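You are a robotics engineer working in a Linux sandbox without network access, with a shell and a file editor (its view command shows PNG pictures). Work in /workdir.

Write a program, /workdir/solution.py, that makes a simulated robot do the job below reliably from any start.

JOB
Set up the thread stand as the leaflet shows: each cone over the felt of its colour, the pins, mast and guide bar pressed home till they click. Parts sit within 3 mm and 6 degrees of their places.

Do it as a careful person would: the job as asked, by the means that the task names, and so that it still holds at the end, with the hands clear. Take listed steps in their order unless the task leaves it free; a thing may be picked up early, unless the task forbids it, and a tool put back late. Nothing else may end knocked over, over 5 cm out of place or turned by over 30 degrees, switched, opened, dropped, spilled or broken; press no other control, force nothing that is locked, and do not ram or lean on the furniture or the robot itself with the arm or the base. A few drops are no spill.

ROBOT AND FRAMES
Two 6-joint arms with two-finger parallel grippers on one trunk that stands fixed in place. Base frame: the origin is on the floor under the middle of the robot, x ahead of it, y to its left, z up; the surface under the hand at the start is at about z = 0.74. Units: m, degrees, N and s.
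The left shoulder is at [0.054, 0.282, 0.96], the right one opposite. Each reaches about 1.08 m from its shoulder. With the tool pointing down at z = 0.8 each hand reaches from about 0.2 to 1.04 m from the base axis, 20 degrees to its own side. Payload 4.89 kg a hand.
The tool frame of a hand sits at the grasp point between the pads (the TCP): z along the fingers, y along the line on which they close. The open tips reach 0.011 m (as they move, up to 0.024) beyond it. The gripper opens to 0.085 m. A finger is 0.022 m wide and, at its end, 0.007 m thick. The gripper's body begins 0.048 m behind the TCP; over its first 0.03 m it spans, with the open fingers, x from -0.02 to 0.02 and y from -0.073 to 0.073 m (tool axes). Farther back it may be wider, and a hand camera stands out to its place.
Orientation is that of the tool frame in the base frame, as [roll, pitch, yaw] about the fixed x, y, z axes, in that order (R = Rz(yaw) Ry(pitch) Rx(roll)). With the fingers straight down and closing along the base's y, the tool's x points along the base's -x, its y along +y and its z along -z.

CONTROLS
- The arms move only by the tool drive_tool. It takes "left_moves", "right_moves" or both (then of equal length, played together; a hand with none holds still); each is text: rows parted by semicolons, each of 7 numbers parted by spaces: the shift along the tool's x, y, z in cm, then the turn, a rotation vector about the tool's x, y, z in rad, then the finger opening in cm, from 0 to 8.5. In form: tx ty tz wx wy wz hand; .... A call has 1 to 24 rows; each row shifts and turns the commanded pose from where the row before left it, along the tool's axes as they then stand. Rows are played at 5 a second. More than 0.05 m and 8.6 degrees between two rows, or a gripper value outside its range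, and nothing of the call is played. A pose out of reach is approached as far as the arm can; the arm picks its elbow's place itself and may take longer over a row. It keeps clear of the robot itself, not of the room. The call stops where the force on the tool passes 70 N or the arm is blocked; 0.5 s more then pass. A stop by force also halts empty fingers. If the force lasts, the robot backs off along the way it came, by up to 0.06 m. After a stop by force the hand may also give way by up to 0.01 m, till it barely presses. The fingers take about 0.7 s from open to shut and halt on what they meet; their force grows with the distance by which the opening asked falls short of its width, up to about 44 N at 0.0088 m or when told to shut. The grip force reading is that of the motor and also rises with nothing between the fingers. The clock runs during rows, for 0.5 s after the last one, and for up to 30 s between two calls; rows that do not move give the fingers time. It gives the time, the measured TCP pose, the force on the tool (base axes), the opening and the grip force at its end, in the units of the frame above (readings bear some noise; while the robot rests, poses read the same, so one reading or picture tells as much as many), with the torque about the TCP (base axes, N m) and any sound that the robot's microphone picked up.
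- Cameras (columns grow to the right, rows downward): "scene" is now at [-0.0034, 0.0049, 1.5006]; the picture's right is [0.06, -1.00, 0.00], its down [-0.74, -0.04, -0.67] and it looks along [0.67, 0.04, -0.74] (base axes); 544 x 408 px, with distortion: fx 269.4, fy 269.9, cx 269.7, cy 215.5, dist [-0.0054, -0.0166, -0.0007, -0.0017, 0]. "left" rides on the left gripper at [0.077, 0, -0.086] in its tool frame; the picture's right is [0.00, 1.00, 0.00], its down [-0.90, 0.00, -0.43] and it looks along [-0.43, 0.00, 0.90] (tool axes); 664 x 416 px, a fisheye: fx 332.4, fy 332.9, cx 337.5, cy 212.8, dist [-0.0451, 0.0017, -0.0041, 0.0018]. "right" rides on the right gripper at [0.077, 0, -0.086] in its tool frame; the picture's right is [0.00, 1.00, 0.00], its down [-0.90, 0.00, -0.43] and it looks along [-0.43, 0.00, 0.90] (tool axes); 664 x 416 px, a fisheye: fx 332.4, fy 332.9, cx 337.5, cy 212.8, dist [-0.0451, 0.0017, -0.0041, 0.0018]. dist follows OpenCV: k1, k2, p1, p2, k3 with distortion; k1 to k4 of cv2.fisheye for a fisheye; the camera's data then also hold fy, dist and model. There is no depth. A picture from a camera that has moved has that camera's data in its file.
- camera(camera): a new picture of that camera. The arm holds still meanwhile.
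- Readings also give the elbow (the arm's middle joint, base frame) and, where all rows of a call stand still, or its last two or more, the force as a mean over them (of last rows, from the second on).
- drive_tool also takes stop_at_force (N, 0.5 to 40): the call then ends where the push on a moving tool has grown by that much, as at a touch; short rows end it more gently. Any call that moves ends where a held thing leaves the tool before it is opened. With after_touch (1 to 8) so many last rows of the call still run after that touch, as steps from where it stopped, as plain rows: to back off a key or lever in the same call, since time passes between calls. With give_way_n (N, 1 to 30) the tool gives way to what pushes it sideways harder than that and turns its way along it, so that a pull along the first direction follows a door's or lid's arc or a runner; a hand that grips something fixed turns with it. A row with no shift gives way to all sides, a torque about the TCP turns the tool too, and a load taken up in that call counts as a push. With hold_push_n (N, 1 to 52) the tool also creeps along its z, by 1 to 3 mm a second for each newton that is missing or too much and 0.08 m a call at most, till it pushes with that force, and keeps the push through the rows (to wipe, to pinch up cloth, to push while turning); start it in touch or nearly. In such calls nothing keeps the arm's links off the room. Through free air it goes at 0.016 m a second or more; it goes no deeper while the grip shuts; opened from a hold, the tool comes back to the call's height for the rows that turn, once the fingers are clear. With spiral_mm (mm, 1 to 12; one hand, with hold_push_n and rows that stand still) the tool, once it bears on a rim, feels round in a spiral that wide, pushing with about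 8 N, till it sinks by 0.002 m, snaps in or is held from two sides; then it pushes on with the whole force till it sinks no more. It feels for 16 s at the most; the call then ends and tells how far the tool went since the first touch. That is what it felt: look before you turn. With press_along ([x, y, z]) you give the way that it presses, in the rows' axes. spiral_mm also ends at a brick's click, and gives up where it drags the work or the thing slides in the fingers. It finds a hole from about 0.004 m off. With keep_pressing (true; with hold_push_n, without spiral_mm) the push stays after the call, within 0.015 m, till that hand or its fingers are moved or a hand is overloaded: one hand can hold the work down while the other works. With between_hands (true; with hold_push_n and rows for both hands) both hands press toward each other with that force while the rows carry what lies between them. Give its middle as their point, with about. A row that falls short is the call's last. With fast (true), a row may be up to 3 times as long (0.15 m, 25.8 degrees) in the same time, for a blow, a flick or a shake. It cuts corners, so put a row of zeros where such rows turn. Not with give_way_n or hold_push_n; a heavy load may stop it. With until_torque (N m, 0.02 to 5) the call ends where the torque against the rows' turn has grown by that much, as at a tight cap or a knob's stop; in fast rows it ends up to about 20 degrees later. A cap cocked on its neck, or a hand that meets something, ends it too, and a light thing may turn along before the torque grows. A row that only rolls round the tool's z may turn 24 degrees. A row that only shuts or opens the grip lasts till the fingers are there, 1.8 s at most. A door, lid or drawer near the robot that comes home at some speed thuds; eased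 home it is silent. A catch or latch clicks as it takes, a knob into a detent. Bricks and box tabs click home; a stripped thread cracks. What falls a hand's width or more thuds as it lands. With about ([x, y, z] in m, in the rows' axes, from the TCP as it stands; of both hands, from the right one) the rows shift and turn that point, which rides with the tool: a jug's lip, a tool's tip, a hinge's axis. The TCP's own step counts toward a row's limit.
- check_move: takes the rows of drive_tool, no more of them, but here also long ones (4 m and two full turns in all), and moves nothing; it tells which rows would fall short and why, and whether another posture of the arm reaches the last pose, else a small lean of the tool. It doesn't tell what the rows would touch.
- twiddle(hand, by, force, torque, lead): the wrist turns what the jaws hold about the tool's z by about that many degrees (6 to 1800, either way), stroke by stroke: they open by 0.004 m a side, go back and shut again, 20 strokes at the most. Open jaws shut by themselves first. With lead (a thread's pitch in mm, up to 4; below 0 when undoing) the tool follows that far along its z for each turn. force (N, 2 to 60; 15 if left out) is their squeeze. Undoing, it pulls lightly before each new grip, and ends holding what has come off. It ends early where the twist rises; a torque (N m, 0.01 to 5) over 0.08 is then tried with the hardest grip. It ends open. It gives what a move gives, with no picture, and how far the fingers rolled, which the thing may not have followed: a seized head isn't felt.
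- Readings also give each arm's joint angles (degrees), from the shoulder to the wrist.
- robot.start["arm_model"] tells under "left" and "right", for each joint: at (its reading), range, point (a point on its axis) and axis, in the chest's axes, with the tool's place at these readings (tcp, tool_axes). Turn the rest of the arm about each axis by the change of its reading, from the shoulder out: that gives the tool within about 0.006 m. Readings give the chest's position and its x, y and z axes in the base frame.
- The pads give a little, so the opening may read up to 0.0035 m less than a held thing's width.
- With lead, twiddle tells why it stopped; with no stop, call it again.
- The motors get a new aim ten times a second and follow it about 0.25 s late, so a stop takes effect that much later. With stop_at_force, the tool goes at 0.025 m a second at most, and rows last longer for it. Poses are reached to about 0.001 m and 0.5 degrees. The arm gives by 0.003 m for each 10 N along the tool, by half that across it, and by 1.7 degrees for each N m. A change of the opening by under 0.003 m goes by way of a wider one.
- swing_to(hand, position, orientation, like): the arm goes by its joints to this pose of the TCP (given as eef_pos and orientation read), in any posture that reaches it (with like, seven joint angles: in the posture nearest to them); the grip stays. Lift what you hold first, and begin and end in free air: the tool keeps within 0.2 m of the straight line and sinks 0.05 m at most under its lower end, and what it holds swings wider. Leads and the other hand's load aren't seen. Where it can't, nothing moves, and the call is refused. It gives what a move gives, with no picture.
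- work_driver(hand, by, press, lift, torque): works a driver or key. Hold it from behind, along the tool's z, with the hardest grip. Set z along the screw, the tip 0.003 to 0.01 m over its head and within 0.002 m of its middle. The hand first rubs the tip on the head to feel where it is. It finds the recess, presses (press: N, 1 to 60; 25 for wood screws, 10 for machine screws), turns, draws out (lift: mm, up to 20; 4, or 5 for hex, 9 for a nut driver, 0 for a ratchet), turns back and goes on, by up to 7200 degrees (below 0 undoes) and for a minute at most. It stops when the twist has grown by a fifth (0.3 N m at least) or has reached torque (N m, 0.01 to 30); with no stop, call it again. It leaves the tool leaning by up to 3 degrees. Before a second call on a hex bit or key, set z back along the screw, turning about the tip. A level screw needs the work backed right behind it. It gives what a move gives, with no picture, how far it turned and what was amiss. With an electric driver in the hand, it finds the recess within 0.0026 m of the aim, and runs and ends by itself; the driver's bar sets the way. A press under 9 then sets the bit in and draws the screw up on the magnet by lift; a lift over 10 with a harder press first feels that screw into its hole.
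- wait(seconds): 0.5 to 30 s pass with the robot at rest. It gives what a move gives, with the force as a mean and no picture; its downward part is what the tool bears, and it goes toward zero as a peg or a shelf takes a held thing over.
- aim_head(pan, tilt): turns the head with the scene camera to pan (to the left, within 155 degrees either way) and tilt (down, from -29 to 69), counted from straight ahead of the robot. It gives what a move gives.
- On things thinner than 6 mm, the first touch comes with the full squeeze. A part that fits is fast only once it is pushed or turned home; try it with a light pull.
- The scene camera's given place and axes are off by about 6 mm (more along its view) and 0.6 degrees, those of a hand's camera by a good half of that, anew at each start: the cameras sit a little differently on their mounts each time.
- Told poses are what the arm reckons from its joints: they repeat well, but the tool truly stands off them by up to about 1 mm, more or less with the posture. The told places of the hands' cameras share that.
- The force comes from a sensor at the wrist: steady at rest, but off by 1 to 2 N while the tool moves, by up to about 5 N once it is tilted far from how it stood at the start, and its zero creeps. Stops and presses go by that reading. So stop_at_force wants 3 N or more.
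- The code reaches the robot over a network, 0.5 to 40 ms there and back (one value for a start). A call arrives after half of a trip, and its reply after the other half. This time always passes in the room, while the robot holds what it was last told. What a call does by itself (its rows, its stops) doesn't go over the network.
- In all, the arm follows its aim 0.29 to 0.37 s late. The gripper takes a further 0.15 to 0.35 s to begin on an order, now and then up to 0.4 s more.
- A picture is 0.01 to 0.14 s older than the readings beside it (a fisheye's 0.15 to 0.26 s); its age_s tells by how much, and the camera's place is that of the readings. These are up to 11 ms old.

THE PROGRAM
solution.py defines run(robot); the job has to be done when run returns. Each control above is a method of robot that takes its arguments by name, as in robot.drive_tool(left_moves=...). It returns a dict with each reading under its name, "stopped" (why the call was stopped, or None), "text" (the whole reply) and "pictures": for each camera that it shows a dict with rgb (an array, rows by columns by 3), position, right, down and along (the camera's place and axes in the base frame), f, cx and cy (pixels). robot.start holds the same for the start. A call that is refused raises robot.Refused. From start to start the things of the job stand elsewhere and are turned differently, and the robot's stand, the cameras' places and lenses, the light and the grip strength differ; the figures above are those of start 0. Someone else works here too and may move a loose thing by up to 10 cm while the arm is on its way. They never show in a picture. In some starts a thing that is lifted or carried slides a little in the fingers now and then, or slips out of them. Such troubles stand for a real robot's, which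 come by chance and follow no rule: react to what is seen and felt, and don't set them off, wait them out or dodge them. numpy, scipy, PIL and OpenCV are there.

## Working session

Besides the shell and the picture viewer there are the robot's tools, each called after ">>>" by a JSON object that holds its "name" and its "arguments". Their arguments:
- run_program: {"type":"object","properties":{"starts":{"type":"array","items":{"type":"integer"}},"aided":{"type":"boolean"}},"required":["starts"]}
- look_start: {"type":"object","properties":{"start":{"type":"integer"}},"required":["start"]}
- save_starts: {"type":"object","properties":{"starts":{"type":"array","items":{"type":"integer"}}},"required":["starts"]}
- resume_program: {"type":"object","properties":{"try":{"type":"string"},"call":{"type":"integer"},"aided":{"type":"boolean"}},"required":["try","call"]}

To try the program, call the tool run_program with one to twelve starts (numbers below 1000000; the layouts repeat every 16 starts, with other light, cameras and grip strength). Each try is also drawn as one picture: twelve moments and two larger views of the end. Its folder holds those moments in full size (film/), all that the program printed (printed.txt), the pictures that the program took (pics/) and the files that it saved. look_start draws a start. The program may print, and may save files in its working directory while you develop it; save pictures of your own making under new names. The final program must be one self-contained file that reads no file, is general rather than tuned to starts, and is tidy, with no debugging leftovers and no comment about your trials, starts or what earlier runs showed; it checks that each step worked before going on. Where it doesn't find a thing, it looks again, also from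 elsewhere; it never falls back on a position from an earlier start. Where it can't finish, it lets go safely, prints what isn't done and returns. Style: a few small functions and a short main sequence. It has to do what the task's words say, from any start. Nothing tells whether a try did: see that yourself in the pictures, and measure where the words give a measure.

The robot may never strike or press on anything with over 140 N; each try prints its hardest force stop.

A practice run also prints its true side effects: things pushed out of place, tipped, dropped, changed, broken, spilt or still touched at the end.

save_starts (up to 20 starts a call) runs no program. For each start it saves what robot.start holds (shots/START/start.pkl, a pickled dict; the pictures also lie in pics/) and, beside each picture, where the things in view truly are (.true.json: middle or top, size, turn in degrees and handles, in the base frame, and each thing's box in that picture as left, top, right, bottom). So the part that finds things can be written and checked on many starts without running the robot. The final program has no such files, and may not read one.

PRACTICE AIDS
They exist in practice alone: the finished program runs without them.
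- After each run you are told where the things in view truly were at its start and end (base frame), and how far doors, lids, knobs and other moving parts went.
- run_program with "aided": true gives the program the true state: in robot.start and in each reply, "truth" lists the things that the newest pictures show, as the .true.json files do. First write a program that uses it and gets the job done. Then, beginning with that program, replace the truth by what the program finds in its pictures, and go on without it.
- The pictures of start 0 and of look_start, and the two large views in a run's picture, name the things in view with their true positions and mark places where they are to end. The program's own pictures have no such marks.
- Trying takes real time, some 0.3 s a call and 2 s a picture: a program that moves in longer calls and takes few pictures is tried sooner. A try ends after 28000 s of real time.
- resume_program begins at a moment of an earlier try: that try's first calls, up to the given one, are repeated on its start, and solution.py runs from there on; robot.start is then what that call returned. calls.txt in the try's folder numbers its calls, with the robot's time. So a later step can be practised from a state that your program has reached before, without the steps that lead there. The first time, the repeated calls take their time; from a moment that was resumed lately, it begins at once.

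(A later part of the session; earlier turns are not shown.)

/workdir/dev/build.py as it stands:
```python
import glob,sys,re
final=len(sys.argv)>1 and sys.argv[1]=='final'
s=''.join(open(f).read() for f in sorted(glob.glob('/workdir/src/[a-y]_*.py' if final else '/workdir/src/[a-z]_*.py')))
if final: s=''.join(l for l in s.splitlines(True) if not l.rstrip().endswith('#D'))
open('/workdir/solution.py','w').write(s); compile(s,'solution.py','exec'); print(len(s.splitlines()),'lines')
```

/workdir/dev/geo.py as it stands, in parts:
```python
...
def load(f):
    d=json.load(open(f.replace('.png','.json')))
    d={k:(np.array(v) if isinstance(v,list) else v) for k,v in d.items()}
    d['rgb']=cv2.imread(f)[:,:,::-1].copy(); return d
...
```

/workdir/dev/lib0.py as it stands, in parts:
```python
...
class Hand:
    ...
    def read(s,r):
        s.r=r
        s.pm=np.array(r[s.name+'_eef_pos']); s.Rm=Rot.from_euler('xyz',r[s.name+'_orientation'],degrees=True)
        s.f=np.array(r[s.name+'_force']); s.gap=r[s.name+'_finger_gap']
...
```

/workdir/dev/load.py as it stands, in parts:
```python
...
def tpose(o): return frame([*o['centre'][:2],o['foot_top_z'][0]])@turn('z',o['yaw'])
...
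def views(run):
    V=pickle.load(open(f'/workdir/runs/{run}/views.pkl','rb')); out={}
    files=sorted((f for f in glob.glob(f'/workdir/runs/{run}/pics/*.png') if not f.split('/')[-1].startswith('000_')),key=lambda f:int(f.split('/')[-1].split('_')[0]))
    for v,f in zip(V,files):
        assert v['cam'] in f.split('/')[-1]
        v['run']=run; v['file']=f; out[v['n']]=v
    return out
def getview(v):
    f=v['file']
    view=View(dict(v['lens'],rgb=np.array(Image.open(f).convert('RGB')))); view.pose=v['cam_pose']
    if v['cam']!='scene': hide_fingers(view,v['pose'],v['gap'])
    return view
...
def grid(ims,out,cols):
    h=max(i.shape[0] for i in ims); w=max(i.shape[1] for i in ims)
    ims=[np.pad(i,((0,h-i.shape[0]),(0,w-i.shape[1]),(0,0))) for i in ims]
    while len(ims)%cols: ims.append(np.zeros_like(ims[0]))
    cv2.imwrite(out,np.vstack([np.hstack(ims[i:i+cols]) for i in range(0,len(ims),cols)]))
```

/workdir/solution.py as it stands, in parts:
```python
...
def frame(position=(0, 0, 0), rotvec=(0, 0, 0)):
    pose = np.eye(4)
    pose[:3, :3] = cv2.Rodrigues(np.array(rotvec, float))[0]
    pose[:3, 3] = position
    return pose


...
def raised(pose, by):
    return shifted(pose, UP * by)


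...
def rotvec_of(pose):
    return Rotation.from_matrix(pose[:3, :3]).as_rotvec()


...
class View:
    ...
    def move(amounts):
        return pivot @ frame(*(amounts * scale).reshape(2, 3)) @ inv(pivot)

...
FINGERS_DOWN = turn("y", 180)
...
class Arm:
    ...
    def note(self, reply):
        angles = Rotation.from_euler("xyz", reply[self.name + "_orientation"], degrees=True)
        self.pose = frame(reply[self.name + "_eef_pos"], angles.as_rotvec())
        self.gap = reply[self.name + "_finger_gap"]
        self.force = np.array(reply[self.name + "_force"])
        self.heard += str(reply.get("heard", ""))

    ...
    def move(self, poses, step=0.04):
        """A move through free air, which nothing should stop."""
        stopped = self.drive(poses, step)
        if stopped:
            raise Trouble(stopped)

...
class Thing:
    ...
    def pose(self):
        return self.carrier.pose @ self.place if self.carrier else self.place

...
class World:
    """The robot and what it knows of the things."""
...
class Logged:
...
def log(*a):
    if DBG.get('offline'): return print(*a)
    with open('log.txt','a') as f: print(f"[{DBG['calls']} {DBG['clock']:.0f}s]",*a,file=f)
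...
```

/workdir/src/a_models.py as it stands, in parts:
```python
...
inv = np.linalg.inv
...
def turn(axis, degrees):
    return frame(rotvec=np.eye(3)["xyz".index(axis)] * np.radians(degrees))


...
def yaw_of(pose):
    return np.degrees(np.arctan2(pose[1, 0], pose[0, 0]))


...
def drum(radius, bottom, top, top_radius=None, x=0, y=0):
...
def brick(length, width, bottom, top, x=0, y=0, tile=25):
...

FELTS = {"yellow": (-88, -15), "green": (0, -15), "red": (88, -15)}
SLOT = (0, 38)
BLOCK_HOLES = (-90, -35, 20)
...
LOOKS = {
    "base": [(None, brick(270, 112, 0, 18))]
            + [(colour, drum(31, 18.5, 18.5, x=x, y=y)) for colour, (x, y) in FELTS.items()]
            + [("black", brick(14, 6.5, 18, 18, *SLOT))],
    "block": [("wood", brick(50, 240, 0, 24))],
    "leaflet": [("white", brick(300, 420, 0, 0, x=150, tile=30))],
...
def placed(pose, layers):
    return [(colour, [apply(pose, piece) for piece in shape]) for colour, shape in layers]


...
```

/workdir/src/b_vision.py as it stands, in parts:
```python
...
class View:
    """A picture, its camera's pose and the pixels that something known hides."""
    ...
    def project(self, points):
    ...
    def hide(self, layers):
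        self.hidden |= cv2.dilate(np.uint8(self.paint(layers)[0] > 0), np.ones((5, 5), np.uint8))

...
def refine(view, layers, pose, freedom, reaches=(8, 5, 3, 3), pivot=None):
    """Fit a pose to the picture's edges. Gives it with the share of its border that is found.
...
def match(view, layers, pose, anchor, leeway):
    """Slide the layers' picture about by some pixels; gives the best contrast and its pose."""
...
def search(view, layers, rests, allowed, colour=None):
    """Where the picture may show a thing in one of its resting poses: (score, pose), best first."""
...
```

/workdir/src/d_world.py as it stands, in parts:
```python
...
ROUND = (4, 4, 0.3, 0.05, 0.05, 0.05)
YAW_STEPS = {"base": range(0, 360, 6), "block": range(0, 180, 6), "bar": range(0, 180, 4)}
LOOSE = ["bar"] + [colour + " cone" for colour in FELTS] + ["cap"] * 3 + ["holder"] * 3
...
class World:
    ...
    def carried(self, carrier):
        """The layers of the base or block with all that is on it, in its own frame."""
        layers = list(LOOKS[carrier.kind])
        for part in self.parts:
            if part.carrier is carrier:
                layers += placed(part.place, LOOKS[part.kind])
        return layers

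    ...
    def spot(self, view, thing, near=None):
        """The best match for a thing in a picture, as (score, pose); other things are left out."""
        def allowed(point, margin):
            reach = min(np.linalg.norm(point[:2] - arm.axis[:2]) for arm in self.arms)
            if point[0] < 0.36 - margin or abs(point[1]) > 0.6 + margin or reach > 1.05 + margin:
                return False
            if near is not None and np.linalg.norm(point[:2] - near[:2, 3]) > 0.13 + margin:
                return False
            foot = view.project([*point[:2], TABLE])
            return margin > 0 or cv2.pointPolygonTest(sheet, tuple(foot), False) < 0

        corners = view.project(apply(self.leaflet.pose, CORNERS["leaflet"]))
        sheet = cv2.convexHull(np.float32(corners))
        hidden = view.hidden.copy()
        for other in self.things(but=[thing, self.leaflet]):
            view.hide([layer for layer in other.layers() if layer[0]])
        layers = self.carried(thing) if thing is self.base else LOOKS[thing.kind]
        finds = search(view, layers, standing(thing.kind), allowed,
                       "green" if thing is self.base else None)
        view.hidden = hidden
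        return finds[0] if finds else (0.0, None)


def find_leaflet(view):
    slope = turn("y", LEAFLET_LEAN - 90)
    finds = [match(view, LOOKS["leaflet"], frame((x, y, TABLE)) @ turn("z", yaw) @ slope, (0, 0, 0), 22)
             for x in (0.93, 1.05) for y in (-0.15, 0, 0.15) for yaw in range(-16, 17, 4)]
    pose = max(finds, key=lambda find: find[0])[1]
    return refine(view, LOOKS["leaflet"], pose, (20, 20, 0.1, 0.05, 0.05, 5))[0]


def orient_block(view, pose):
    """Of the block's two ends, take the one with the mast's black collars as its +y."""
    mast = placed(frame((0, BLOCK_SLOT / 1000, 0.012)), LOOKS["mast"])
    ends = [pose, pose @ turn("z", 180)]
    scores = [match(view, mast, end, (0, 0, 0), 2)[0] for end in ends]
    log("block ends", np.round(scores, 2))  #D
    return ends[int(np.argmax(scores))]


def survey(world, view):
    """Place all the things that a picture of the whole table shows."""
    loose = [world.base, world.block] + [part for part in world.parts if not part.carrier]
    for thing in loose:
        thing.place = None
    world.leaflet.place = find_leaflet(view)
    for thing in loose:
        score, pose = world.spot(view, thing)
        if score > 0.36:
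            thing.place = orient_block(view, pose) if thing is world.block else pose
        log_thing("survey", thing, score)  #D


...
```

View /tmp/a.png

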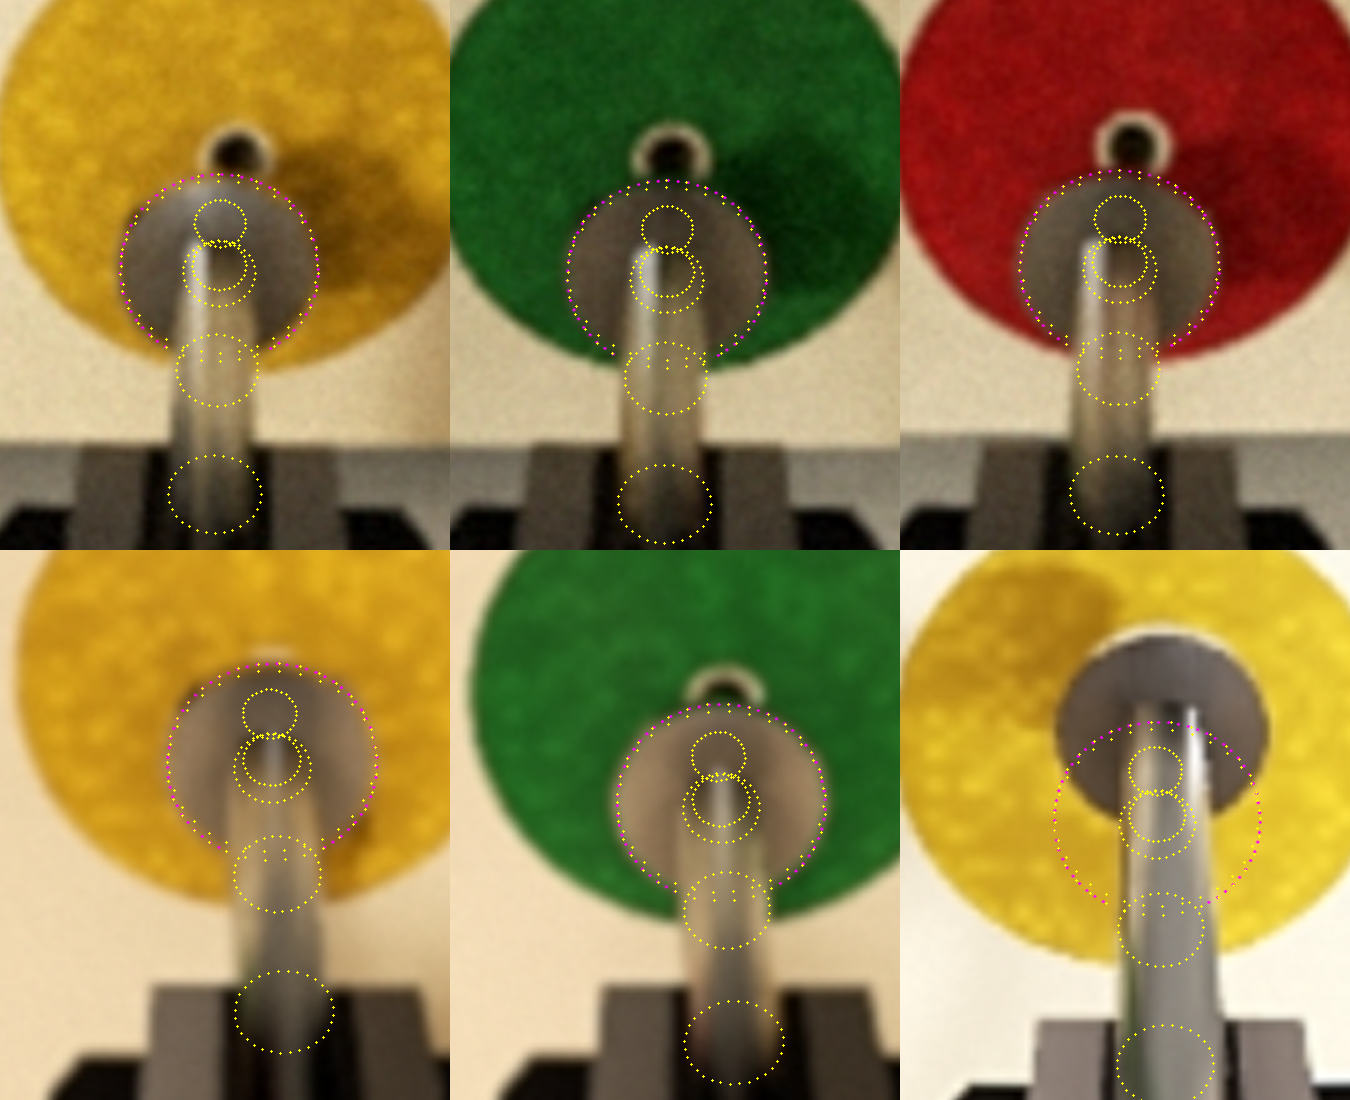

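```bash
cd /workdir && cat > /tmp/t.py <<'E'
exec(open('/workdir/dev/load.py').read())
# free fit of each base feature, relative to the fit of all felts
ring=lambda x,y:[(None,brick(270,112,0,17)),("black",drum(3,18.5,18.5,x=x,y=y))]
for run in ('005_start0','005_start1','005_start2'):
  V=views(run)
  for n,v in V.items():
    if n>70 or v['cam']=='scene' or (n>31 and not v['kind']): continue
    view=getview(v)
    if n<31: view.pose=view.told@inv(getview(next(w for w in V.values() if w['n']>31 and w['cam']==v['cam'])).told)@next(w for w in V.values() if w['n']>31 and w['cam']==v['cam'])['cam_pose']
    if v['kind']: view.hide(placed(v['pose']@v['grip'],LOOKS[v['kind']]))
    o=[o for o in v['truth'] if o['name']=='thread stand base'][0]
    B,share=refine(view,LOOKS['base'][:4],tpose(o),(4,4,0.7,.05,.05,3),(8,4,3,3))
    s=f"{run[-1]} {n:3d} {v['cam'][0]} {share:.2f} z {B[2,3]*1000-740:.1f}"
    for c,(x,y) in FELTS.items():
        P,sh=refine(view,[(c,drum(31,18.5,18.5,x=x,y=y))],B,(3,3,.01,.01,.01,.01),(3,3))
        s+=f" | {((inv(B)@P)[:2,3]*1000).round(1)}"
        P,sh=refine(view,[('black',drum(3,18,18,x=x,y=y))],B,(3,3,.01,.01,.01,.01),(2,2,2))
        s+=f"{((inv(B)@P)[:2,3]*1000).round(1)}"
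    P,sh=refine(view,LOOKS['base'][4:],B,(3,3,.01,.01,.01,.01),(3,3))
    s+=f" slot {((inv(B)@P)[:2,3]*1000).round(1)} {sh:.1f}"
    print(s)
E
python3 /tmp/t.py
```

```text
0   7 r 1.00 z -0.3 | [-0.2  0. ][-0.   0.1] | [ 0. -0.][-0.5 -0.3] | [ 0.2 -0. ][0.1 0.3] slot [ 0.2 -1. ] 1.0
0  10 r 1.00 z 0.1 | [-0.1 -0. ][-0.1 -0. ] | [0.1 0. ][ 0.2 -0.1] | [ 0.2 -0. ][0.1 0.1] slot [ 0.1 -1. ] 1.0
0  13 r 0.99 z 0.2 | [-0.2  0. ][-0.2  0. ] | [ 0. -0.][0.1 0. ] | [0.2 0. ][ 0.3 -0. ] slot [ 0.2 -0.9] 1.0
0  16 r 1.00 z 0.1 | [-0.2 -0. ][-0.2  0.2] | [-0.  0.][-0.1 -0.1] | [0.1 0. ][ 0.2 -0.1] slot [-0. -1.] 1.0
0  20 l 1.00 z -0.5 | [-0.2 -0. ][-0.   0.2] | [0.1 0. ][-0.7  0.4] | [0.5 0.1][0. 0.] slot [ 0.3 -1. ] 1.0
0  23 l 1.00 z -0.1 | [-0.2 -0. ][-0.1 -0.1] | [0.1 0. ][-0.2  0.1] | [ 0.4 -0. ][-0.  0.] slot [ 0.1 -0.8] 1.0
0  26 l 1.00 z 0.2 | [-0.2 -0. ][-0.2 -0. ] | [ 0.1 -0. ][0.2 0.1] | [ 0.3 -0. ][ 0.1 -0. ] slot [ 0.2 -0.8] 1.0
0  29 l 1.00 z -0.0 | [-0.4 -0. ][-0.  -0.3] | [-0. -0.][0.  0.1] | [ 0.4 -0. ][0.3 0.1] slot [ 0.  -0.8] 1.0
0  48 l 1.00 z -0.0 | [-0.1 -0. ][0. 0.] | [ 0.2 -0. ][-0.  0.] | [ 0.4 -0. ][-0.3 -0.1] slot [ 0.4 -0.8] 1.0
0  67 l 0.99 z 0.1 | [-0.2 -0. ][-0.  0.] | [0.1 0. ][-0.  0.] | [ 0.3 -0. ][0.5 0.2] slot [-0.  0.] 0.0
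1   7 r 1.00 z -0.5 | [-0.2 -0. ][ 0.5 -0.2] | [0. 0.][0. 0.] | [0.5 0. ][-0.1 -0.4] slot [-0.1 -0.8] 1.0
1  10 r 0.99 z 0.1 | [-0.2  0. ][-0.4 -0.1] | [ 0. -0.][-0.4 -0. ] | [0.4 0. ][-0.3  0.1] slot [-0.1 -0.8] 1.0
1  13 r 1.00 z -0.1 | [-0.2 -0. ][-0.2 -0.1] | [0. 0.][ 0.  -0.1] | [0.5 0. ][-0.1 -0.5] slot [-0.  -0.7] 1.0
1  16 r 1.00 z 0.2 | [-0.2 -0. ][-0.1 -0.2] | [ 0.1 -0. ][ 0.3 -0. ] | [ 0.3 -0. ][ 0.1 -0.1] slot [-0.  -0.7] 1.0
1  20 l 1.00 z -0.4 | [-0.2 -0. ][ 0.1 -0.1] | [-0. -0.][0.1 0.5] | [0.3 0. ][0. 0.] slot [ 0.  -0.8] 1.0
1  23 l 1.00 z 0.2 | [-0.2  0. ][-0.1 -0.1] | [-0.1 -0. ][-0.2 -0. ] | [0.2 0. ][ 0.3 -0.1] slot [-0.2 -1. ] 1.0
1  26 l 1.00 z 0.1 | [-0.1 -0. ][-0.2 -0.1] | [-0.  0.][-0.1 -0.1] | [0.3 0. ][-0.1 -0. ] slot [-0.1 -0.9] 1.0
1  29 l 1.00 z 0.0 | [-0.1  0. ][-0.2 -0. ] | [0.1 0. ][0.1 0. ] | [0.3 0. ][-0.2  0. ] slot [ 0.  -0.8] 1.0
1  42 l 1.00 z 0.7 | [-0.1 -0. ][ 0. -0.] | [ 0. -0.][ 0.1 -0.1] | [ 0.4 -0. ][-0.1  0.1] slot [-0. -1.] 1.0
1  63 l 0.99 z 0.6 | [-0.1  0. ][-1.2 -0.5] | [-0.1 -0. ][-0. -0.] | [0.3 0. ][ 0.3 -0.1] slot [-0.3 -1.1] 1.0
2   7 r 1.00 z -0.2 | [-0.1 -0. ][-0.1 -0.1] | [ 0.1 -0. ][-0.2  0.1] | [0.2 0. ][-0.   0.2] slot [-0.2 -1. ] 1.0
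2  10 r 1.00 z 0.0 | [-0.1 -0. ][-0.2 -0.3] | [ 0. -0.][ 0.1 -0.2] | [0.2 0. ][ 0.1 -0.1] slot [ 0. -1.] 1.0
2  13 r 1.00 z 0.3 | [-0.1 -0. ][-0.2  0. ] | [0. 0.][ 0.1 -0. ] | [ 0.1 -0. ][0.4 0.1] slot [-0.1 -0.9] 1.0
2  16 r 1.00 z -0.0 | [-0.1  0. ][-0.2  0. ] | [ 0. -0.][-0.1  0. ] | [ 0.1 -0. ][ 0.2 -0. ] slot [-0.1 -0.8] 1.0
2  20 l 1.00 z -0.4 | [-0.2 -0. ][-0.  -0.1] | [-0.  0.][0.3 0. ] | [ 0.3 -0. ][-0.3  0.1] slot [-0.1 -1. ] 1.0
2  23 l 1.00 z 0.2 | [-0.1 -0. ][-0.2 -0.1] | [-0.1  0. ][-0.2 -0.1] | [0.2 0. ][ 0.2 -0.1] slot [-0.2 -1. ] 1.0
2  26 l 1.00 z 0.1 | [-0.1  0. ][-0.2 -0.1] | [-0. -0.][-0.  -0.2] | [0.3 0. ][ 0.1 -0.2] slot [-0.1 -1. ] 1.0
2  29 l 1.00 z 0.1 | [-0.1  0. ][-0.2  0. ] | [ 0.1 -0. ][ 0.1 -0. ] | [0.2 0. ][ 0.2 -0.1] slot [ 0.  -0.8] 1.0
2  42 r 1.00 z 0.1 | [-0. -0.][0. 0.] | [0. 0.][0.2 0.1] | [0. 0.][ 0.3 -0.1] slot [ 0.3 -0.9] 1.0
```

```bash
cd /workdir && ls -l --time-style=full-iso runs/005_start*/{log.txt,solution.py,film.png} runs/005_start*/pics/{000_left,005_scene}.png | awk '{print $7,$9}'; sed -n '/353s/,/372s/p' runs/005_start2/log.txt | cut -c1-900 | head -12; grep -A4 "665s.*TROUBLE" runs/005_start2/log.txt | cut -c1-900
```

```text
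00:00:00.000000000 runs/005_start0/film.png
10:40:19.418131430 runs/005_start0/log.txt
00:00:00.000000000 runs/005_start0/pics/000_left.png
00:00:00.000000000 runs/005_start0/pics/005_scene.png
10:26:25.759609915 runs/005_start0/solution.py
00:00:00.000000000 runs/005_start1/film.png
10:42:39.774125127 runs/005_start1/log.txt
00:00:00.000000000 runs/005_start1/pics/000_left.png
00:00:00.000000000 runs/005_start1/pics/005_scene.png
10:26:26.054227273 runs/005_start1/solution.py
00:00:00.000000000 runs/005_start2/film.png
10:44:14.354120879 runs/005_start2/log.txt
00:00:00.000000000 runs/005_start2/pics/000_left.png
00:00:00.000000000 runs/005_start2/pics/005_scene.png
10:26:25.904825780 runs/005_start2/solution.py
[237 353s]   drive left [0.694 0.307 0.91 ] gap 0.0 heard thud | stopped in row 12 (left hand): the held thing left the tool; the commanded pose is now the measured one 
[237 353s] TROUBLE holder stopped in row 12 (left hand): the held thing left the tool; the commanded pose is now the measured one
[241 357s] truth [('base', [0.582, 0.032, 0.749], 0), ('holder', [0.581, 0.019, 0.775], 0), ('yellow cone', [0.884, -0.138, 0.774], 0), ('cap', [0.798, -0.097, 0.747], 0), ('holder', [0.492, 0.023, 0.778], 2), ('green cone', [0.602, -0.136, 0.774], 0), ('cap', [0.779, -0.317, 0.747], 0), ('holder', [0.738, 0.415, 0.757], 0), ('red cone', [0.801, 0.066, 0.774], 0), ('cap', [0.663, -0.142, 0.747], 0), ('pin', [0.526, -0.1, 0.748], 95), ('pin', [0.492, 0.024, 0.799], 2), ('pin', [0.671, 0.173, 0.804], 0), ('mast', [0.735, 0.179, 0.832], 0), ('bar', [0.948, 0.169, 0.748], 0), ('block', [0.651, 0.171, 0.752], 0)]
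[242 359s] travel left [0.36 0.42 1.05] cost 0.49 top 1.050
[244 362s] plan holder: left cost 0.6 lean 0 tip 0 roll -4
[244 362s] travel left [0.738 0.418 0.823] cost 0.60 top 1.049
[247 369s] measured (0.66) holder 0.88 [0.7385 0.416  0.7401] -0.0 err [0.5 1.  0.1] yaw 26.0 tilt 0
[250 373s] shut holder gap 0.0236 F [ 0.  -0.2  1. ] thud
[252 376s] travel left [0.669 0.013 0.911] cost 0.55 top 0.936
[255 382s] in hand 0.95 holder gap 0.0236 F [ 0.4 -0.2 -0.1] shift [1.4 0.3 0.3] rot [-0.   0.6 -0. ] err(tool) [1.1 0.4 0. ] prior err [-0.2  0.1 -0.3] tilt 1 vs 0.8 thud
[255 382s] base base 0.99 [0.5826 0.035  0.7395] -3.9 err [ 0.5  3.  -0.3] yaw -0.9 tilt 0
[258 385s] aimed holder gap 0.0236 F [ 0.   0.2 -0.1] off [ 0.3 -0.1 94. ] 
[447 665s] TROUBLE bar stopped in row 1 (left hand): the held thing left the tool; the commanded pose is now the measured one
[451 668s] truth [('base', [0.582, 0.032, 0.749], 0), ('holder', [0.581, 0.018, 0.775], 0), ('yellow cone', [0.494, 0.022, 0.798], 0), ('cap', [0.493, 0.023, 0.839], 0), ('holder', [0.493, 0.022, 0.778], 0), ('green cone', [0.581, 0.017, 0.795], 0), ('cap', [0.582, 0.018, 0.836], 0), ('red cone', [0.669, 0.011, 0.795], 0), ('cap', [0.669, 0.013, 0.836], 0), ('pin', [0.526, -0.1, 0.748], 95), ('pin', [0.493, 0.023, 0.799], 0), ('pin', [0.671, 0.173, 0.804], 0), ('mast', [0.593, 0.166, 0.767], 90), ('bar', [0.931, 0.174, 0.749], 90), ('thread stand leaflet', [1.115, 0.064, 0.873], 0), ('block', [0.651, 0.171, 0.752], 0)]
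[452 670s] travel left [0.36 0.42 1.05] cost 0.91 top 1.050
[455 677s] plan bar: left cost 2.7 lean 0 tip 0 roll -83
[455 677s] travel left [0.932 0.178 0.805] cost 0.96 top 1.050
```

```bash
cd /workdir && grep -v -E "travel|survey|base base|truth" runs/005_start2/log.txt | cut -c1-210 | sed -n '42,66p;78,100p'; grep -E "holder|cone|cap" runs/005_start1/log.txt | grep -E "lowered|in hand" | cut -c1-200
```

```text
[100 140s] aimed pin gap 0.008 F [ 0.3 -0.5 -0.1] off [-1.2 -2.7 15.2] 
[101 141s] lowered pin gap 0.008 F [0.2 0.4 1.3] off [-1.4 -2.6 10.8] 
[102 142s] aimed pin gap 0.008 F [ 0.2 -1.  -0.6] off [-0.2 -2.6 15.9] 
[103 143s] lowered pin gap 0.008 F [0.4 0.7 1. ] off [-0.4 -2.6 10.8] 
[107 146s] aimed pin gap 0.008 F [ 0.3 -0.9 -0.2] off [ 1.9 -2.2 15.4] 
[108 148s] lowered pin gap 0.008 F [ 0.8 -0.1  1.3] off [ 2.2 -2.  10.7] 
[109 149s] aimed pin gap 0.008 F [ 1.  -0.6 -0.3] off [ 1.9 -1.2 16.3] 
[110 150s] lowered pin gap 0.008 F [ 0.5 -0.7  1.2] off [ 2.1 -1.3 10.8] 
[110 150s] TROUBLE pin the pin does not go in
[115 155s] plan pin: right cost 0.5 lean 0 tip 0 roll 3
[118 159s] measured (0.75) block 0.92 [0.6501 0.1728 0.74  ] -84.8 err [-0.9  1.8 -0. ] yaw 0.2 tilt 0
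[122 167s] shut pin gap 0.008 F [-0.2 -0.3  0. ] 
[127 173s] in hand 0.95 pin gap 0.008 F [ 0.3 -1.1 -0.7] shift [-1.3 -0.7  0.1] rot [ 0.  -0.5  0. ] err(tool) [-1.4  0.6  0.7] prior err [-0.5  1.2  0.5] tilt 0 vs 0.3 
[130 176s] aimed pin gap 0.008 F [ 0.3 -0.2  0. ] off [-0.2  0.2 16.5] 
[131 177s] lowered pin gap 0.008 F [ 1.1  0.9 -3.5] off [-0.4  0.9  4.9] 
[132 180s]   drive right [0.501 0.022 0.836] gap 0.008 heard snap |  
[132 180s] pressed pin gap 0.008 F [-3.3 -1.9 25.7] off [ 0.2  0.8 -0.9] snap
[136 184s] seated pin 0.99 [0.5004 0.0219 0.7466] -2.3 err [-0.6  0.9  1.1] yaw 31.7 tilt 0
[136 184s] plan pin: left cost 0.8 lean 0 tip 0 roll -15
[140 194s] measured (0.63) block 0.63 [0.6921 0.176  0.7402] -85.6 err [41.1  5.   0.2] yaw -0.6 tilt 0
[140 194s] plan pin: left cost 0.8 lean 0 tip 0 roll -14
[143 199s] measured (0.69) block 0.66 [0.6827 0.1756 0.7402] -85.6 err [31.7  4.6  0.2] yaw -0.6 tilt 0
[146 205s] shut pin gap 0.0 F [0.3 0.2 0.2] 
[148 208s] TROUBLE pin the fingers did not get the pin
[148 208s] plan pin: left cost 0.8 lean 0 tip 0 roll -14
[172 243s] plan pin: left cost 0.8 lean 0 tip 0 roll -14
[175 245s] measured (0.68) block 0.72 [0.6811 0.1755 0.7402] -85.6 err [30.1  4.5  0.2] yaw -0.6 tilt 0
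[178 252s] shut pin gap 0.0 F [0.3 0.  0.3] 
[180 254s] TROUBLE pin the fingers did not get the pin
[180 254s] plan pin: left cost 0.8 lean 0 tip 0 roll -14
[183 257s] measured (0.68) block 0.73 [0.6813 0.1754 0.7402] -85.6 err [30.3  4.4  0.2] yaw -0.6 tilt 0
[186 263s] shut pin gap 0.0 F [0.4 0.3 0. ] 
[188 266s] TROUBLE pin the fingers did not get the pin
[188 266s] plan holder: left cost 0.6 lean 0 tip 0 roll 5
[191 270s] measured (0.64) holder 0.93 [0.5201 0.3222 0.74  ] 0.0 err [0.1 1.2 0. ] yaw -82.0 tilt 0
[194 274s] shut holder gap 0.0236 F [0.  0.2 0.6] 
[199 282s] in hand 0.98 holder gap 0.0236 F [0.  0.  0.2] shift [1.4 0.3 0.7] rot [-0.   0.5 -0. ] err(tool) [ 0.7 -0.1  0.9] prior err [-0.5 -0.5  0.3] tilt 0 vs 0.7 
[203 286s] aimed holder gap 0.0236 F [0.2 0.4 0.2] off [ 0.2 -0.6 94.7] 
[204 290s] lowered holder gap 0.0236 F [-0.1  0.  -0.8] off [ 0.4 -0.4 11.8] 
[205 304s]   drive left [0.492 0.023 0.806] gap 0.0232 heard None |  [-0.0091, 0.0024, 0.0005]
[206 305s] lowered holder gap 0.0232 F [ 2.1 -2.   0.2] off [-8.4  1.8 -0.8] 
[210 310s] seated holder 0.84 [0.4931 0.0243 0.7615] -3.9 err [1.1 1.3 0.5] yaw 6.1 tilt 2
[210 310s] plan holder: left cost 0.9 lean 0 tip 0 roll 2
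[213 315s] measured (0.65) holder 0.88 [0.7373 0.3133 0.7401] 0.0 err [0.3 1.3 0.1] yaw -69.0 tilt 0
[217 320s] shut holder gap 0.0224 F [0.3 0.2 0.2] 
[222 327s] in hand 0.92 holder gap 0.022 F [-0.2 -0.4 -0.6] shift [1.5 0.9 1.3] rot [-0.   0.2 -0. ] err(tool) [ 0.6  0.8 -0. ] prior err [-0.9 -0.1 -1.3] tilt 1 vs 0.3 
[223 328s] aimed holder gap 0.022 F [ 0.2 -0.3  0.1] off [ 0.4  0.3 94.9] 
[224 333s] lowered holder gap 0.022 F [ 0.5 -0.3  1. ] off [ 0.5  0.8 -2.8] 
[126 188s] in hand 0.92 holder gap 0.0219 F [ 0.  -0.3  0.6] shift [-1.  -1.2 -0.1] rot [ 0.  -0.3 -0. ] err(tool) [ 0.4 -1.6  0.3] prior err [ 1.3 -0.5  0.4] tilt 0 vs 0.5 snap
[128 194s] lowered holder gap 0.0219 F [ 0.3 -0.5  1.1] off [-0.2  0.5 -0.2] 
[143 214s] in hand 0.92 holder gap 0.0231 F [ 0.3 -0.2  0.3] shift [-0.5 -1.   0.1] rot [ 0.  -0.2  0. ] err(tool) [-0.3 -2.5  0.1] prior err [ 0.1 -1.5  0.1] tilt 0 vs 0.3 
[145 219s] lowered holder gap 0.0231 F [ 0.3 -0.8  0.1] off [-0.1  0.4 -0.1] 
[160 240s] in hand 0.97 holder gap 0.0237 F [-0.1 -0.1  0.2] shift [-1.4 -1.7 -0.1] rot [ 0.  -0.5 -0. ] err(tool) [ 0.2 -1.9  0.1] prior err [ 1.4 -0.3  0.2] tilt 0 vs 0.2 
[165 248s] lowered holder gap 0.0237 F [-0.2 -0.5  1.7] off [0.1 0.3 0.2] 
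[182 277s] in hand 0.52 yellow cone gap 0.0405 F [-0.1  0.2  0.2] shift [-2.2  0.5  0.5] rot [ 0.  -0.7 -0.1] err(tool) [-1.6  1.   0.5] prior err [0.2 0.4 0.1] tilt 0 vs 0.8 
[185 284s] lowered yellow cone gap 0.0405 F [-0.2  0.4  2.1] off [ 0.6  0.6 -0.4] 
[201 306s] in hand 0.59 green cone gap 0.0429 F [ 0.   0.6 -0.4] shift [-1.   1.4  1.1] rot [-0.   0.5  0. ] err(tool) [-0.6  0.6  1.1] prior err [ 0.7 -0.8  0. ] tilt 0 vs 0.3 
[206 314s] lowered green cone gap 0.0429 F [0.4 1.1 0.3] off [ 0.4  0.3 -1.7] 
[222 343s] in hand 0.62 red cone gap 0.0417 F [-0.1 -0.1  0.4] shift [-0.9 -1.5  1.1] rot [-0.   0.6 -0. ] err(tool) [-1.1 -2.8  1.5] prior err [ 0.1 -1.3  0.4] tilt 0 vs 0.7 
[227 351s] lowered red cone gap 0.0417 F [ 0.7 -0.2  1.2] off [ 0.  -0.3 -1.5] 
[242 370s] in hand 0.89 cap gap 0.0171 F [ 0.  -0.2 -0.2] shift [-0.6 -0.8 -0.4] rot [ 0.  -0.1 -0. ] err(tool) [-0.6 -1.7 -0.3] prior err [-0.  -0.8  0.1] tilt 0 vs 0.3 
[244 373s] lowered cap gap 0.0171 F [-0.6 -0.3  1.6] off [-0.1 -0.  -0.3] 
[260 402s] in hand 0.88 cap gap 0.0171 F [-0.4  0.9  0.3] shift [-0.6  0.1 -0.5] rot [-0.  -0.1  0. ] err(tool) [-0.4  0.8 -0.3] prior err [0.2 0.7 0.2] tilt 0 vs 0.4 
[265 408s] lowered cap gap 0.0168 F [-0.2  0.6  1.2] off [ 0.3 -0.   0.1] 
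[283 434s] in hand 0.91 cap gap 0.018 F [-0.3 -0.4  0. ] shift [-1.1  0.3 -0.1] rot [-0.  -0.2  0. ] err(tool) [-0.5  1.2 -0.1] prior err [ 0.6  0.8 -0. ] tilt 0 vs 0.4 
[288 439s] lowered cap gap 0.018 F [-1.1 -0.2  1.7] off [ 0.4 -0.6  0.6] 
```

```bash
cd /workdir && cat > dev/exp1.py <<'E'

def run(robot):
    robot = Logged(robot); world = World(robot); arm = world.arms[0]
    goal = frame((0.66, 0.1, 0.95)) @ FINGERS_DOWN
    arm.move([raised(arm.pose,0.02), raised(goal,0.1), goal])
    cmd = goal[:3,3].copy()
    def show(tag): log(tag, ((arm.pose[:3,3]-cmd)*1000).round(1), np.degrees(rotvec_of(arm.pose@inv(goal))).round(1))
    show('arrive')
    for i in range(4):
        arm.note(robot.wait(seconds=0.5)); show(' wait')
    def step(d, still=0, **o):
        nonlocal cmd
        n=int(np.linalg.norm(d)//5.01)+1
        t=np.array(d)/n
        rows=[f"{-t[0]/10} {t[1]/10} {-t[2]/10} 0 0 0 8.5"]*n+["0 0 0 0 0 0 8.5"]*still
        arm.note(robot.drive_tool(left_moves=';'.join(rows),**o)); cmd=cmd+np.array(d)/1000
        show(f'step {d} still {still} {o}')
    for d in [(1,0,0),(1,0,0),(1,0,0),(-1,0,0),(-1,0,0),(-1,0,0),(0,1,0),(0,1,0),(0,1,0),(0,-1,0),(0,-1,0),(0,-1,0),(0,0,-10),(0,0,10),(.3,.3,0),(.3,.3,0),(.3,.3,0),(.3,.3,0),(-1.2,-1.2,0)]:
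        step(d)
        arm.note(robot.wait(seconds=1)); show('   wait')
    for d in [(1,0,0),(0,1,0),(-1,0,0),(0,-1,0),(0,0,-10),(0,0,10),(5,5,0),(-5,-5,0)]:
        step(d,5)
        arm.note(robot.wait(seconds=1)); show('   wait')
    for d in [(0,0,-4)]*4+[(0,0,16)]+[(0,0,-4)]*2: step(d,stop_at_force=4)
E
cat src/[a-z]_*.py dev/exp1.py > solution.py
```

```text
(no output)
```

>>> {"name": "run_program", "arguments": {"starts": [3]}}

```text
start 3: the program ran to its end; ended at 86 s after 66 calls; force stops 0; side effects: none; picture: runs/006_start3/film.png
truly, at the start (base frame, m): thread stand base middle [0.732, 0.013, 0.749], turned -86.0 degrees; black cone holder middle [0.764, 0.45, 0.757], turned -150.0 degrees; yellow thread cone middle [0.757, -0.189, 0.774], turned 177.0 degrees; blue spool cap middle [0.86, -0.305, 0.747], turned -172.0 degrees; black cone holder middle [0.457, 0.263, 0.757], turned 31.0 degrees; green thread cone middle [0.474, -0.107, 0.774], turned 22.0 degrees; blue spool cap middle [0.657, -0.274, 0.747], turned -95.0 degrees; black cone holder middle [0.556, 0.205, 0.757], turned -107.0 degrees; red thread cone middle [0.613, 0.115, 0.774], turned 81.0 degrees; blue spool cap middle [0.898, 0.024, 0.747], turned 169.0 degrees; spool pin middle [0.677, 0.323, 0.804], turned -111.0 degrees; spool pin middle [0.728, 0.304, 0.804], turned -111.0 degrees; spool pin middle [0.78, 0.284, 0.804], turned -111.0 degrees; flat mast middle [0.84, 0.262, 0.832], turned -111.0 degrees; orange guide bar middle [0.611, -0.074, 0.748], turned 82.0 degrees; wooden pin block middle [0.761, 0.291, 0.752], turned -111.0 degrees
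truly, at the end (base frame, m): thread stand base middle [0.732, 0.013, 0.749], turned -86.0 degrees; black cone holder middle [0.764, 0.45, 0.757], turned -150.0 degrees; yellow thread cone middle [0.757, -0.189, 0.774], turned 177.0 degrees; blue spool cap middle [0.86, -0.305, 0.747], turned -172.0 degrees; black cone holder middle [0.457, 0.263, 0.757], turned 31.0 degrees; green thread cone middle [0.474, -0.107, 0.774], turned 22.0 degrees; blue spool cap middle [0.657, -0.274, 0.747], turned -95.0 degrees; black cone holder middle [0.556, 0.205, 0.757], turned -107.0 degrees; red thread cone middle [0.613, 0.115, 0.774], turned 81.0 degrees; blue spool cap middle [0.898, 0.024, 0.747], turned 169.0 degrees; spool pin middle [0.677, 0.323, 0.804], turned -111.0 degrees; spool pin middle [0.728, 0.304, 0.804], turned -111.0 degrees; spool pin middle [0.78, 0.284, 0.804], turned -111.0 degrees; flat mast middle [0.84, 0.262, 0.832], turned -111.0 degrees; orange guide bar middle [0.611, -0.074, 0.748], turned 82.0 degrees; wooden pin block middle [0.761, 0.291, 0.752], turned -111.0 degrees
```

```bash
cd /workdir; cat runs/006_start3/log.txt | cut -c1-100
```

```text
[1 2s] arrive [-0.1 -0.2 -0.2] [ 0.  0. -0.]
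[2 3s]  wait [-0.2 -0.1 -0.3] [ 0.  0. -0.]
[3 4s]  wait [-0.2 -0.1 -0.3] [ 0.  0. -0.]
[4 5s]  wait [-0.2 -0.1 -0.3] [ 0.  0. -0.]
[5 6s]  wait [-0.2 -0.1 -0.3] [ 0.  0. -0.]
[6 7s] step (1, 0, 0) still 0 {} [ 0.1 -0.1 -0.3] [ 0.  0. -0.]
[7 8s]    wait [ 0.1 -0.1 -0.2] [ 0.  0. -0.]
[8 9s] step (1, 0, 0) still 0 {} [-0.2  0.  -0.1] [ 0.  0. -0.]
[9 11s]    wait [-0.2  0.   0. ] [ 0.  0. -0.]
[10 12s] step (1, 0, 0) still 0 {} [-0.2  0.1 -0.2] [ 0.  0. -0.]
[11 13s]    wait [-0.1  0.  -0.1] [ 0.  0. -0.]
[12 14s] step (-1, 0, 0) still 0 {} [-0.1  0.   0. ] [ 0.  0. -0.]
[13 16s]    wait [-0.1  0.1 -0.1] [ 0.  0. -0.]
[14 16s] step (-1, 0, 0) still 0 {} [-0.1 -0.1  0.3] [ 0.  0. -0.]
[15 18s]    wait [-0.1 -0.1  0.1] [ 0.  0. -0.]
[16 19s] step (-1, 0, 0) still 0 {} [ 0.  -0.4  0. ] [ 0.  0. -0.]
[17 20s]    wait [ 0.  -0.3 -0.1] [ 0.  0. -0.]
[18 21s] step (0, 1, 0) still 0 {} [-0.2 -0.2 -0.3] [ 0.  0. -0.]
[19 23s]    wait [-0.2 -0.3 -0.3] [ 0.  0. -0.]
[20 24s] step (0, 1, 0) still 0 {} [-0.4 -0.4 -0.1] [ 0.  0. -0.]
[21 25s]    wait [-0.4 -0.4 -0.1] [ 0.  0. -0.]
[22 26s] step (0, 1, 0) still 0 {} [-0.3 -0.5 -0.1] [ 0.  0. -0.]
[23 27s]    wait [-0.3 -0.5 -0.1] [ 0.  0. -0.]
[24 28s] step (0, -1, 0) still 0 {} [-0.4 -0.5  0.1] [ 0.  0. -0.]
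[25 30s]    wait [-0.4 -0.5  0.1] [ 0.  0. -0.]
[26 31s] step (0, -1, 0) still 0 {} [-0.4 -0.4  0.1] [ 0.  0. -0.]
[27 32s]    wait [-0.4 -0.4  0.1] [ 0.  0. -0.]
[28 33s] step (0, -1, 0) still 0 {} [-0.2 -0.3 -0.2] [ 0.  0. -0.]
[29 34s]    wait [-0.2 -0.4 -0.2] [ 0.  0. -0.]
[30 36s] step (0, 0, -10) still 0 {} [-0.2 -0.4 -0.2] [ 0.  0. -0.]
[31 37s]    wait [-0.2 -0.4  0.1] [ 0.  0. -0.]
[32 38s] step (0, 0, 10) still 0 {} [-0.3 -0.4  0.4] [ 0.  0. -0.]
[33 40s]    wait [-0.3 -0.4  0.2] [ 0.  0. -0.]
[34 40s] step (0.3, 0.3, 0) still 0 {} [-0.6 -0.7  0.2] [ 0.  0. -0.]
[35 42s]    wait [-0.6 -0.7  0.2] [ 0.  0. -0.]
[36 43s] step (0.3, 0.3, 0) still 0 {} [0.  0.1 0.3] [ 0.  0. -0.]
[37 44s]    wait [0.  0.  0.4] [ 0.  0. -0.]
[38 45s] step (0.3, 0.3, 0) still 0 {} [-0.3 -0.3  0.4] [ 0.  0. -0.]
[39 47s]    wait [-0.3 -0.3  0.3] [ 0.  0. -0.]
[40 48s] step (0.3, 0.3, 0) still 0 {} [-0.7 -0.6  0.3] [ 0.  0. -0.]
[41 49s]    wait [-0.7 -0.6  0.3] [ 0.  0. -0.]
[42 50s] step (-1.2, -1.2, 0) still 0 {} [-0.2 -0.4  0.2] [ 0.  0. -0.]
[43 51s]    wait [-0.2 -0.4  0.2] [ 0.  0. -0.]
[44 53s] step (1, 0, 0) still 5 {} [-0.3 -0.2  0.3] [ 0.  0. -0.]
[45 55s]    wait [-0.3 -0.2  0.3] [ 0.  0. -0.]
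[46 57s] step (0, 1, 0) still 5 {} [-0.5 -0.2  0.4] [ 0.  0. -0.]
[47 58s]    wait [-0.5 -0.2  0.4] [ 0.  0. -0.]
[48 60s] step (-1, 0, 0) still 5 {} [-0.6 -0.5  0.3] [ 0.  0. -0.]
[49 62s]    wait [-0.5 -0.5  0.3] [ 0.  0. -0.]
[50 63s] step (0, -1, 0) still 5 {} [-0.5  0.5  0.3] [ 0.  0. -0.]
[51 65s]    wait [-0.5  0.5  0.3] [ 0.  0. -0.]
[52 67s] step (0, 0, -10) still 5 {} [-0.3 -0.1  0. ] [ 0.  0. -0.]
[53 68s]    wait [-0.3 -0.1  0. ] [ 0.  0. -0.]
[54 70s] step (0, 0, 10) still 5 {} [-0.5  0.   0.1] [ 0.  0. -0.]
[55 72s]    wait [-0.5  0.   0.2] [ 0.  0. -0.]
[56 74s] step (5, 5, 0) still 5 {} [-0.1 -0.3 -0.1] [ 0.  0. -0.]
[57 76s]    wait [-0.1 -0.3 -0.1] [ 0.  0. -0.]
[58 78s] step (-5, -5, 0) still 5 {} [-0.3 -0.1  0.1] [ 0.  0. -0.]
[59 79s]    wait [-0.3 -0.1  0.1] [ 0.  0. -0.]
[60 80s] step (0, 0, -4) still 0 {'stop_at_force': 4} [-0.4  0.  -0.1] [ 0.  0. -0.]
[61 81s] step (0, 0, -4) still 0 {'stop_at_force': 4} [-0.3 -0.2 -0.4] [ 0.  0. -0.]
[62 82s] step (0, 0, -4) still 0 {'stop_at_force': 4} [-0.3 -0.2 -0.4] [ 0.  0. -0.]
[63 82s] step (0, 0, -4) still 0 {'stop_at_force': 4} [-0.4 -0.1  0.4] [ 0.  0. -0.]
[64 84s] step (0, 0, 16) still 0 {'stop_at_force': 4} [-0.3  0.   0. ] [ 0.  0. -0.]
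[65 85s] step (0, 0, -4) still 0 {'stop_at_force': 4} [-0.1 -0.4 -0.2] [ 0.  0. -0.]
[66 86s] step (0, 0, -4) still 0 {'stop_at_force': 4} [-0.2 -0.2  0. ] [ 0.  0. -0.]
```

```bash
cd /workdir && python3 dev/build.py && cat > /tmp/t.py <<'E'
exec(open('/workdir/dev/load.py').read())
ims=[]
for run in ('005_start1','005_start2'):
  V=views(run)
  for n,v in V.items():
    for o in v['truth']:
      if o['tilt']>45:
        view=getview(v); p=view.project(o['centre']); d=np.linalg.norm(view.pose[:3,3]-o['centre'])
        if (v['cam']=='scene' or d<0.36) and 40<p[0]<620 and 40<p[1]<300:
            r=int(0.1/d*view.lens['f']); im=np.pad(view.lens['rgb'][:,:,::-1],((200,200),(200,200),(0,0)))
            x,y=np.int32(p)+200
            c=cv2.resize(im[y-r:y+r,x-r:x+r],(260,260),interpolation=cv2.INTER_CUBIC); cv2.putText(c,f"{run[-1]} {n} {v['cam']} {o['name'][-4:]}",(3,14),0,.5,(0,255,255)); ims.append(c)
print(len(ims)); print(o)
grid(ims[::max(1,len(ims)//20)][:20],'/tmp/a.png',5)
E
python3 /tmp/t.py
```

```text
1089 lines
36
{'name': 'orange guide bar', 'centre': [0.879, 0.213, 0.749], 'size': [0.2, 0.018, 0.016], 'yaw': -106.0, 'tilt': 90, 'foot_top_z': [0.74, 0.758]}
```

View /tmp/a.png

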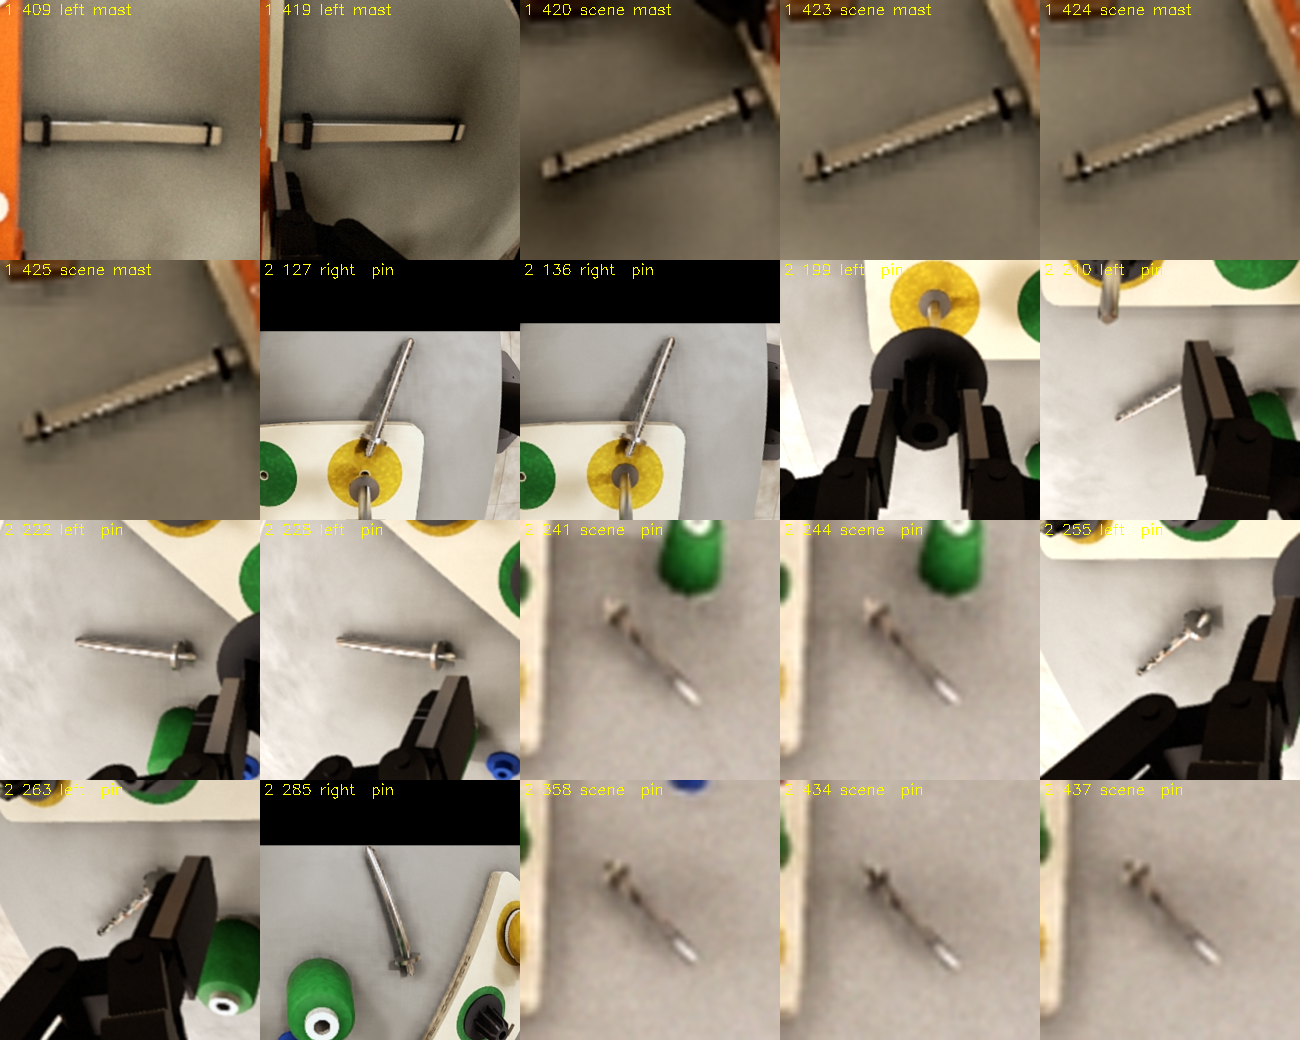

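```bash
cd /workdir && python3 - <<'E'
p='src/a_models.py'; s=open(p).read()
s=s.replace('FELTS = {"yellow": (-88, -15), "green": (0, -15), "red": (88, -15)}','FELTS = {"yellow": (-88, -14), "green": (0, -14), "red": (88, -14)}')
s=s.replace('''    "block": [("wood", brick(50, 240, 0, 24))],''','''    "block": [("wood", brick(50, 240, 0, 24)),
              ("black", sum((drum(3.5, 24, 24, y=y) for y in BLOCK_HOLES), []))],''')
open(p,'w').write(s)
p='src/d_world.py'; s=open(p).read()
s=s.replace('"block": range(0, 180, 6)','"block": range(0, 360, 6)')
s=s.replace('''        layers = self.carried(thing) if thing is self.base else LOOKS[thing.kind]
        finds = search(view, layers, standing''','''        finds = search(view, self.carried(thing), standing''')
i=s.index('def orient_block'); j=s.index('def survey')
s=s[:i]+s[j:]
s=s.replace("orient_block(view, pose) if thing is world.block else pose","pose")
open(p,'w').write(s)
E
cat >> dev/load.py <<'E'
class FakeRobot:
    def __init__(s,start=0): s.start=pickle.load(open(f'/workdir/shots/{start}/start.pkl','rb'))
E
cat > /tmp/t.py <<'E'
exec(open('/workdir/dev/load.py').read())
for s in range(16):
    r=FakeRobot(s); w=World(r); view=View(r.start['pictures']['scene']); w.leaflet.place=find_leaflet(view)
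    T=json.load(open(glob.glob(f'/workdir/shots/{s}/pics/*scene.true.json')[0]))
    T=T if isinstance(T,list) else T.get('things',T)
    o=[o for o in T if o['name']=='wooden pin block'] or [o for o in T if o['name']=='flat mast']
    t=time.time(); sc,p=w.spot(view,w.block); t=time.time()-t
    sc2=match(view,w.carried(w.block),p@turn('z',180),(0,0,.012),3)[0]
    print(s,round(sc,2),round(sc2,2),round(yaw_of(p)),o and o[0]['yaw'],round(t,1))
E
python3 /tmp/t.py
```

```text
0 0.49 0.45 -102 -104.0 2.0
1 0.44 0.37 -84 -82.0 3.2
2 0.4 0.33 -84 -86.0 1.0
3 0.48 0.42 -108 -111.0 3.8
4 0.48 0.41 -102 -101.0 2.9
5 0.47 0.4 -96 -95.0 3.6
6 0.44 0.39 -78 -80.0 3.7
7 0.49 0.44 -90 -88.0 3.2
8 0.49 0.43 -108 -106.0 1.9
9 0.55 0.49 -120 -120.0 3.4
10 0.49 0.41 -90 -90.0 2.5
11 0.5 0.4 -84 -83.0 2.1
12 0.44 0.42 -90 -90.0 2.5
13 0.49 0.43 -96 -96.0 3.1
14 0.44 0.41 -96 -95.0 1.6
15 0.55 0.48 -90 -89.0 4.0
```

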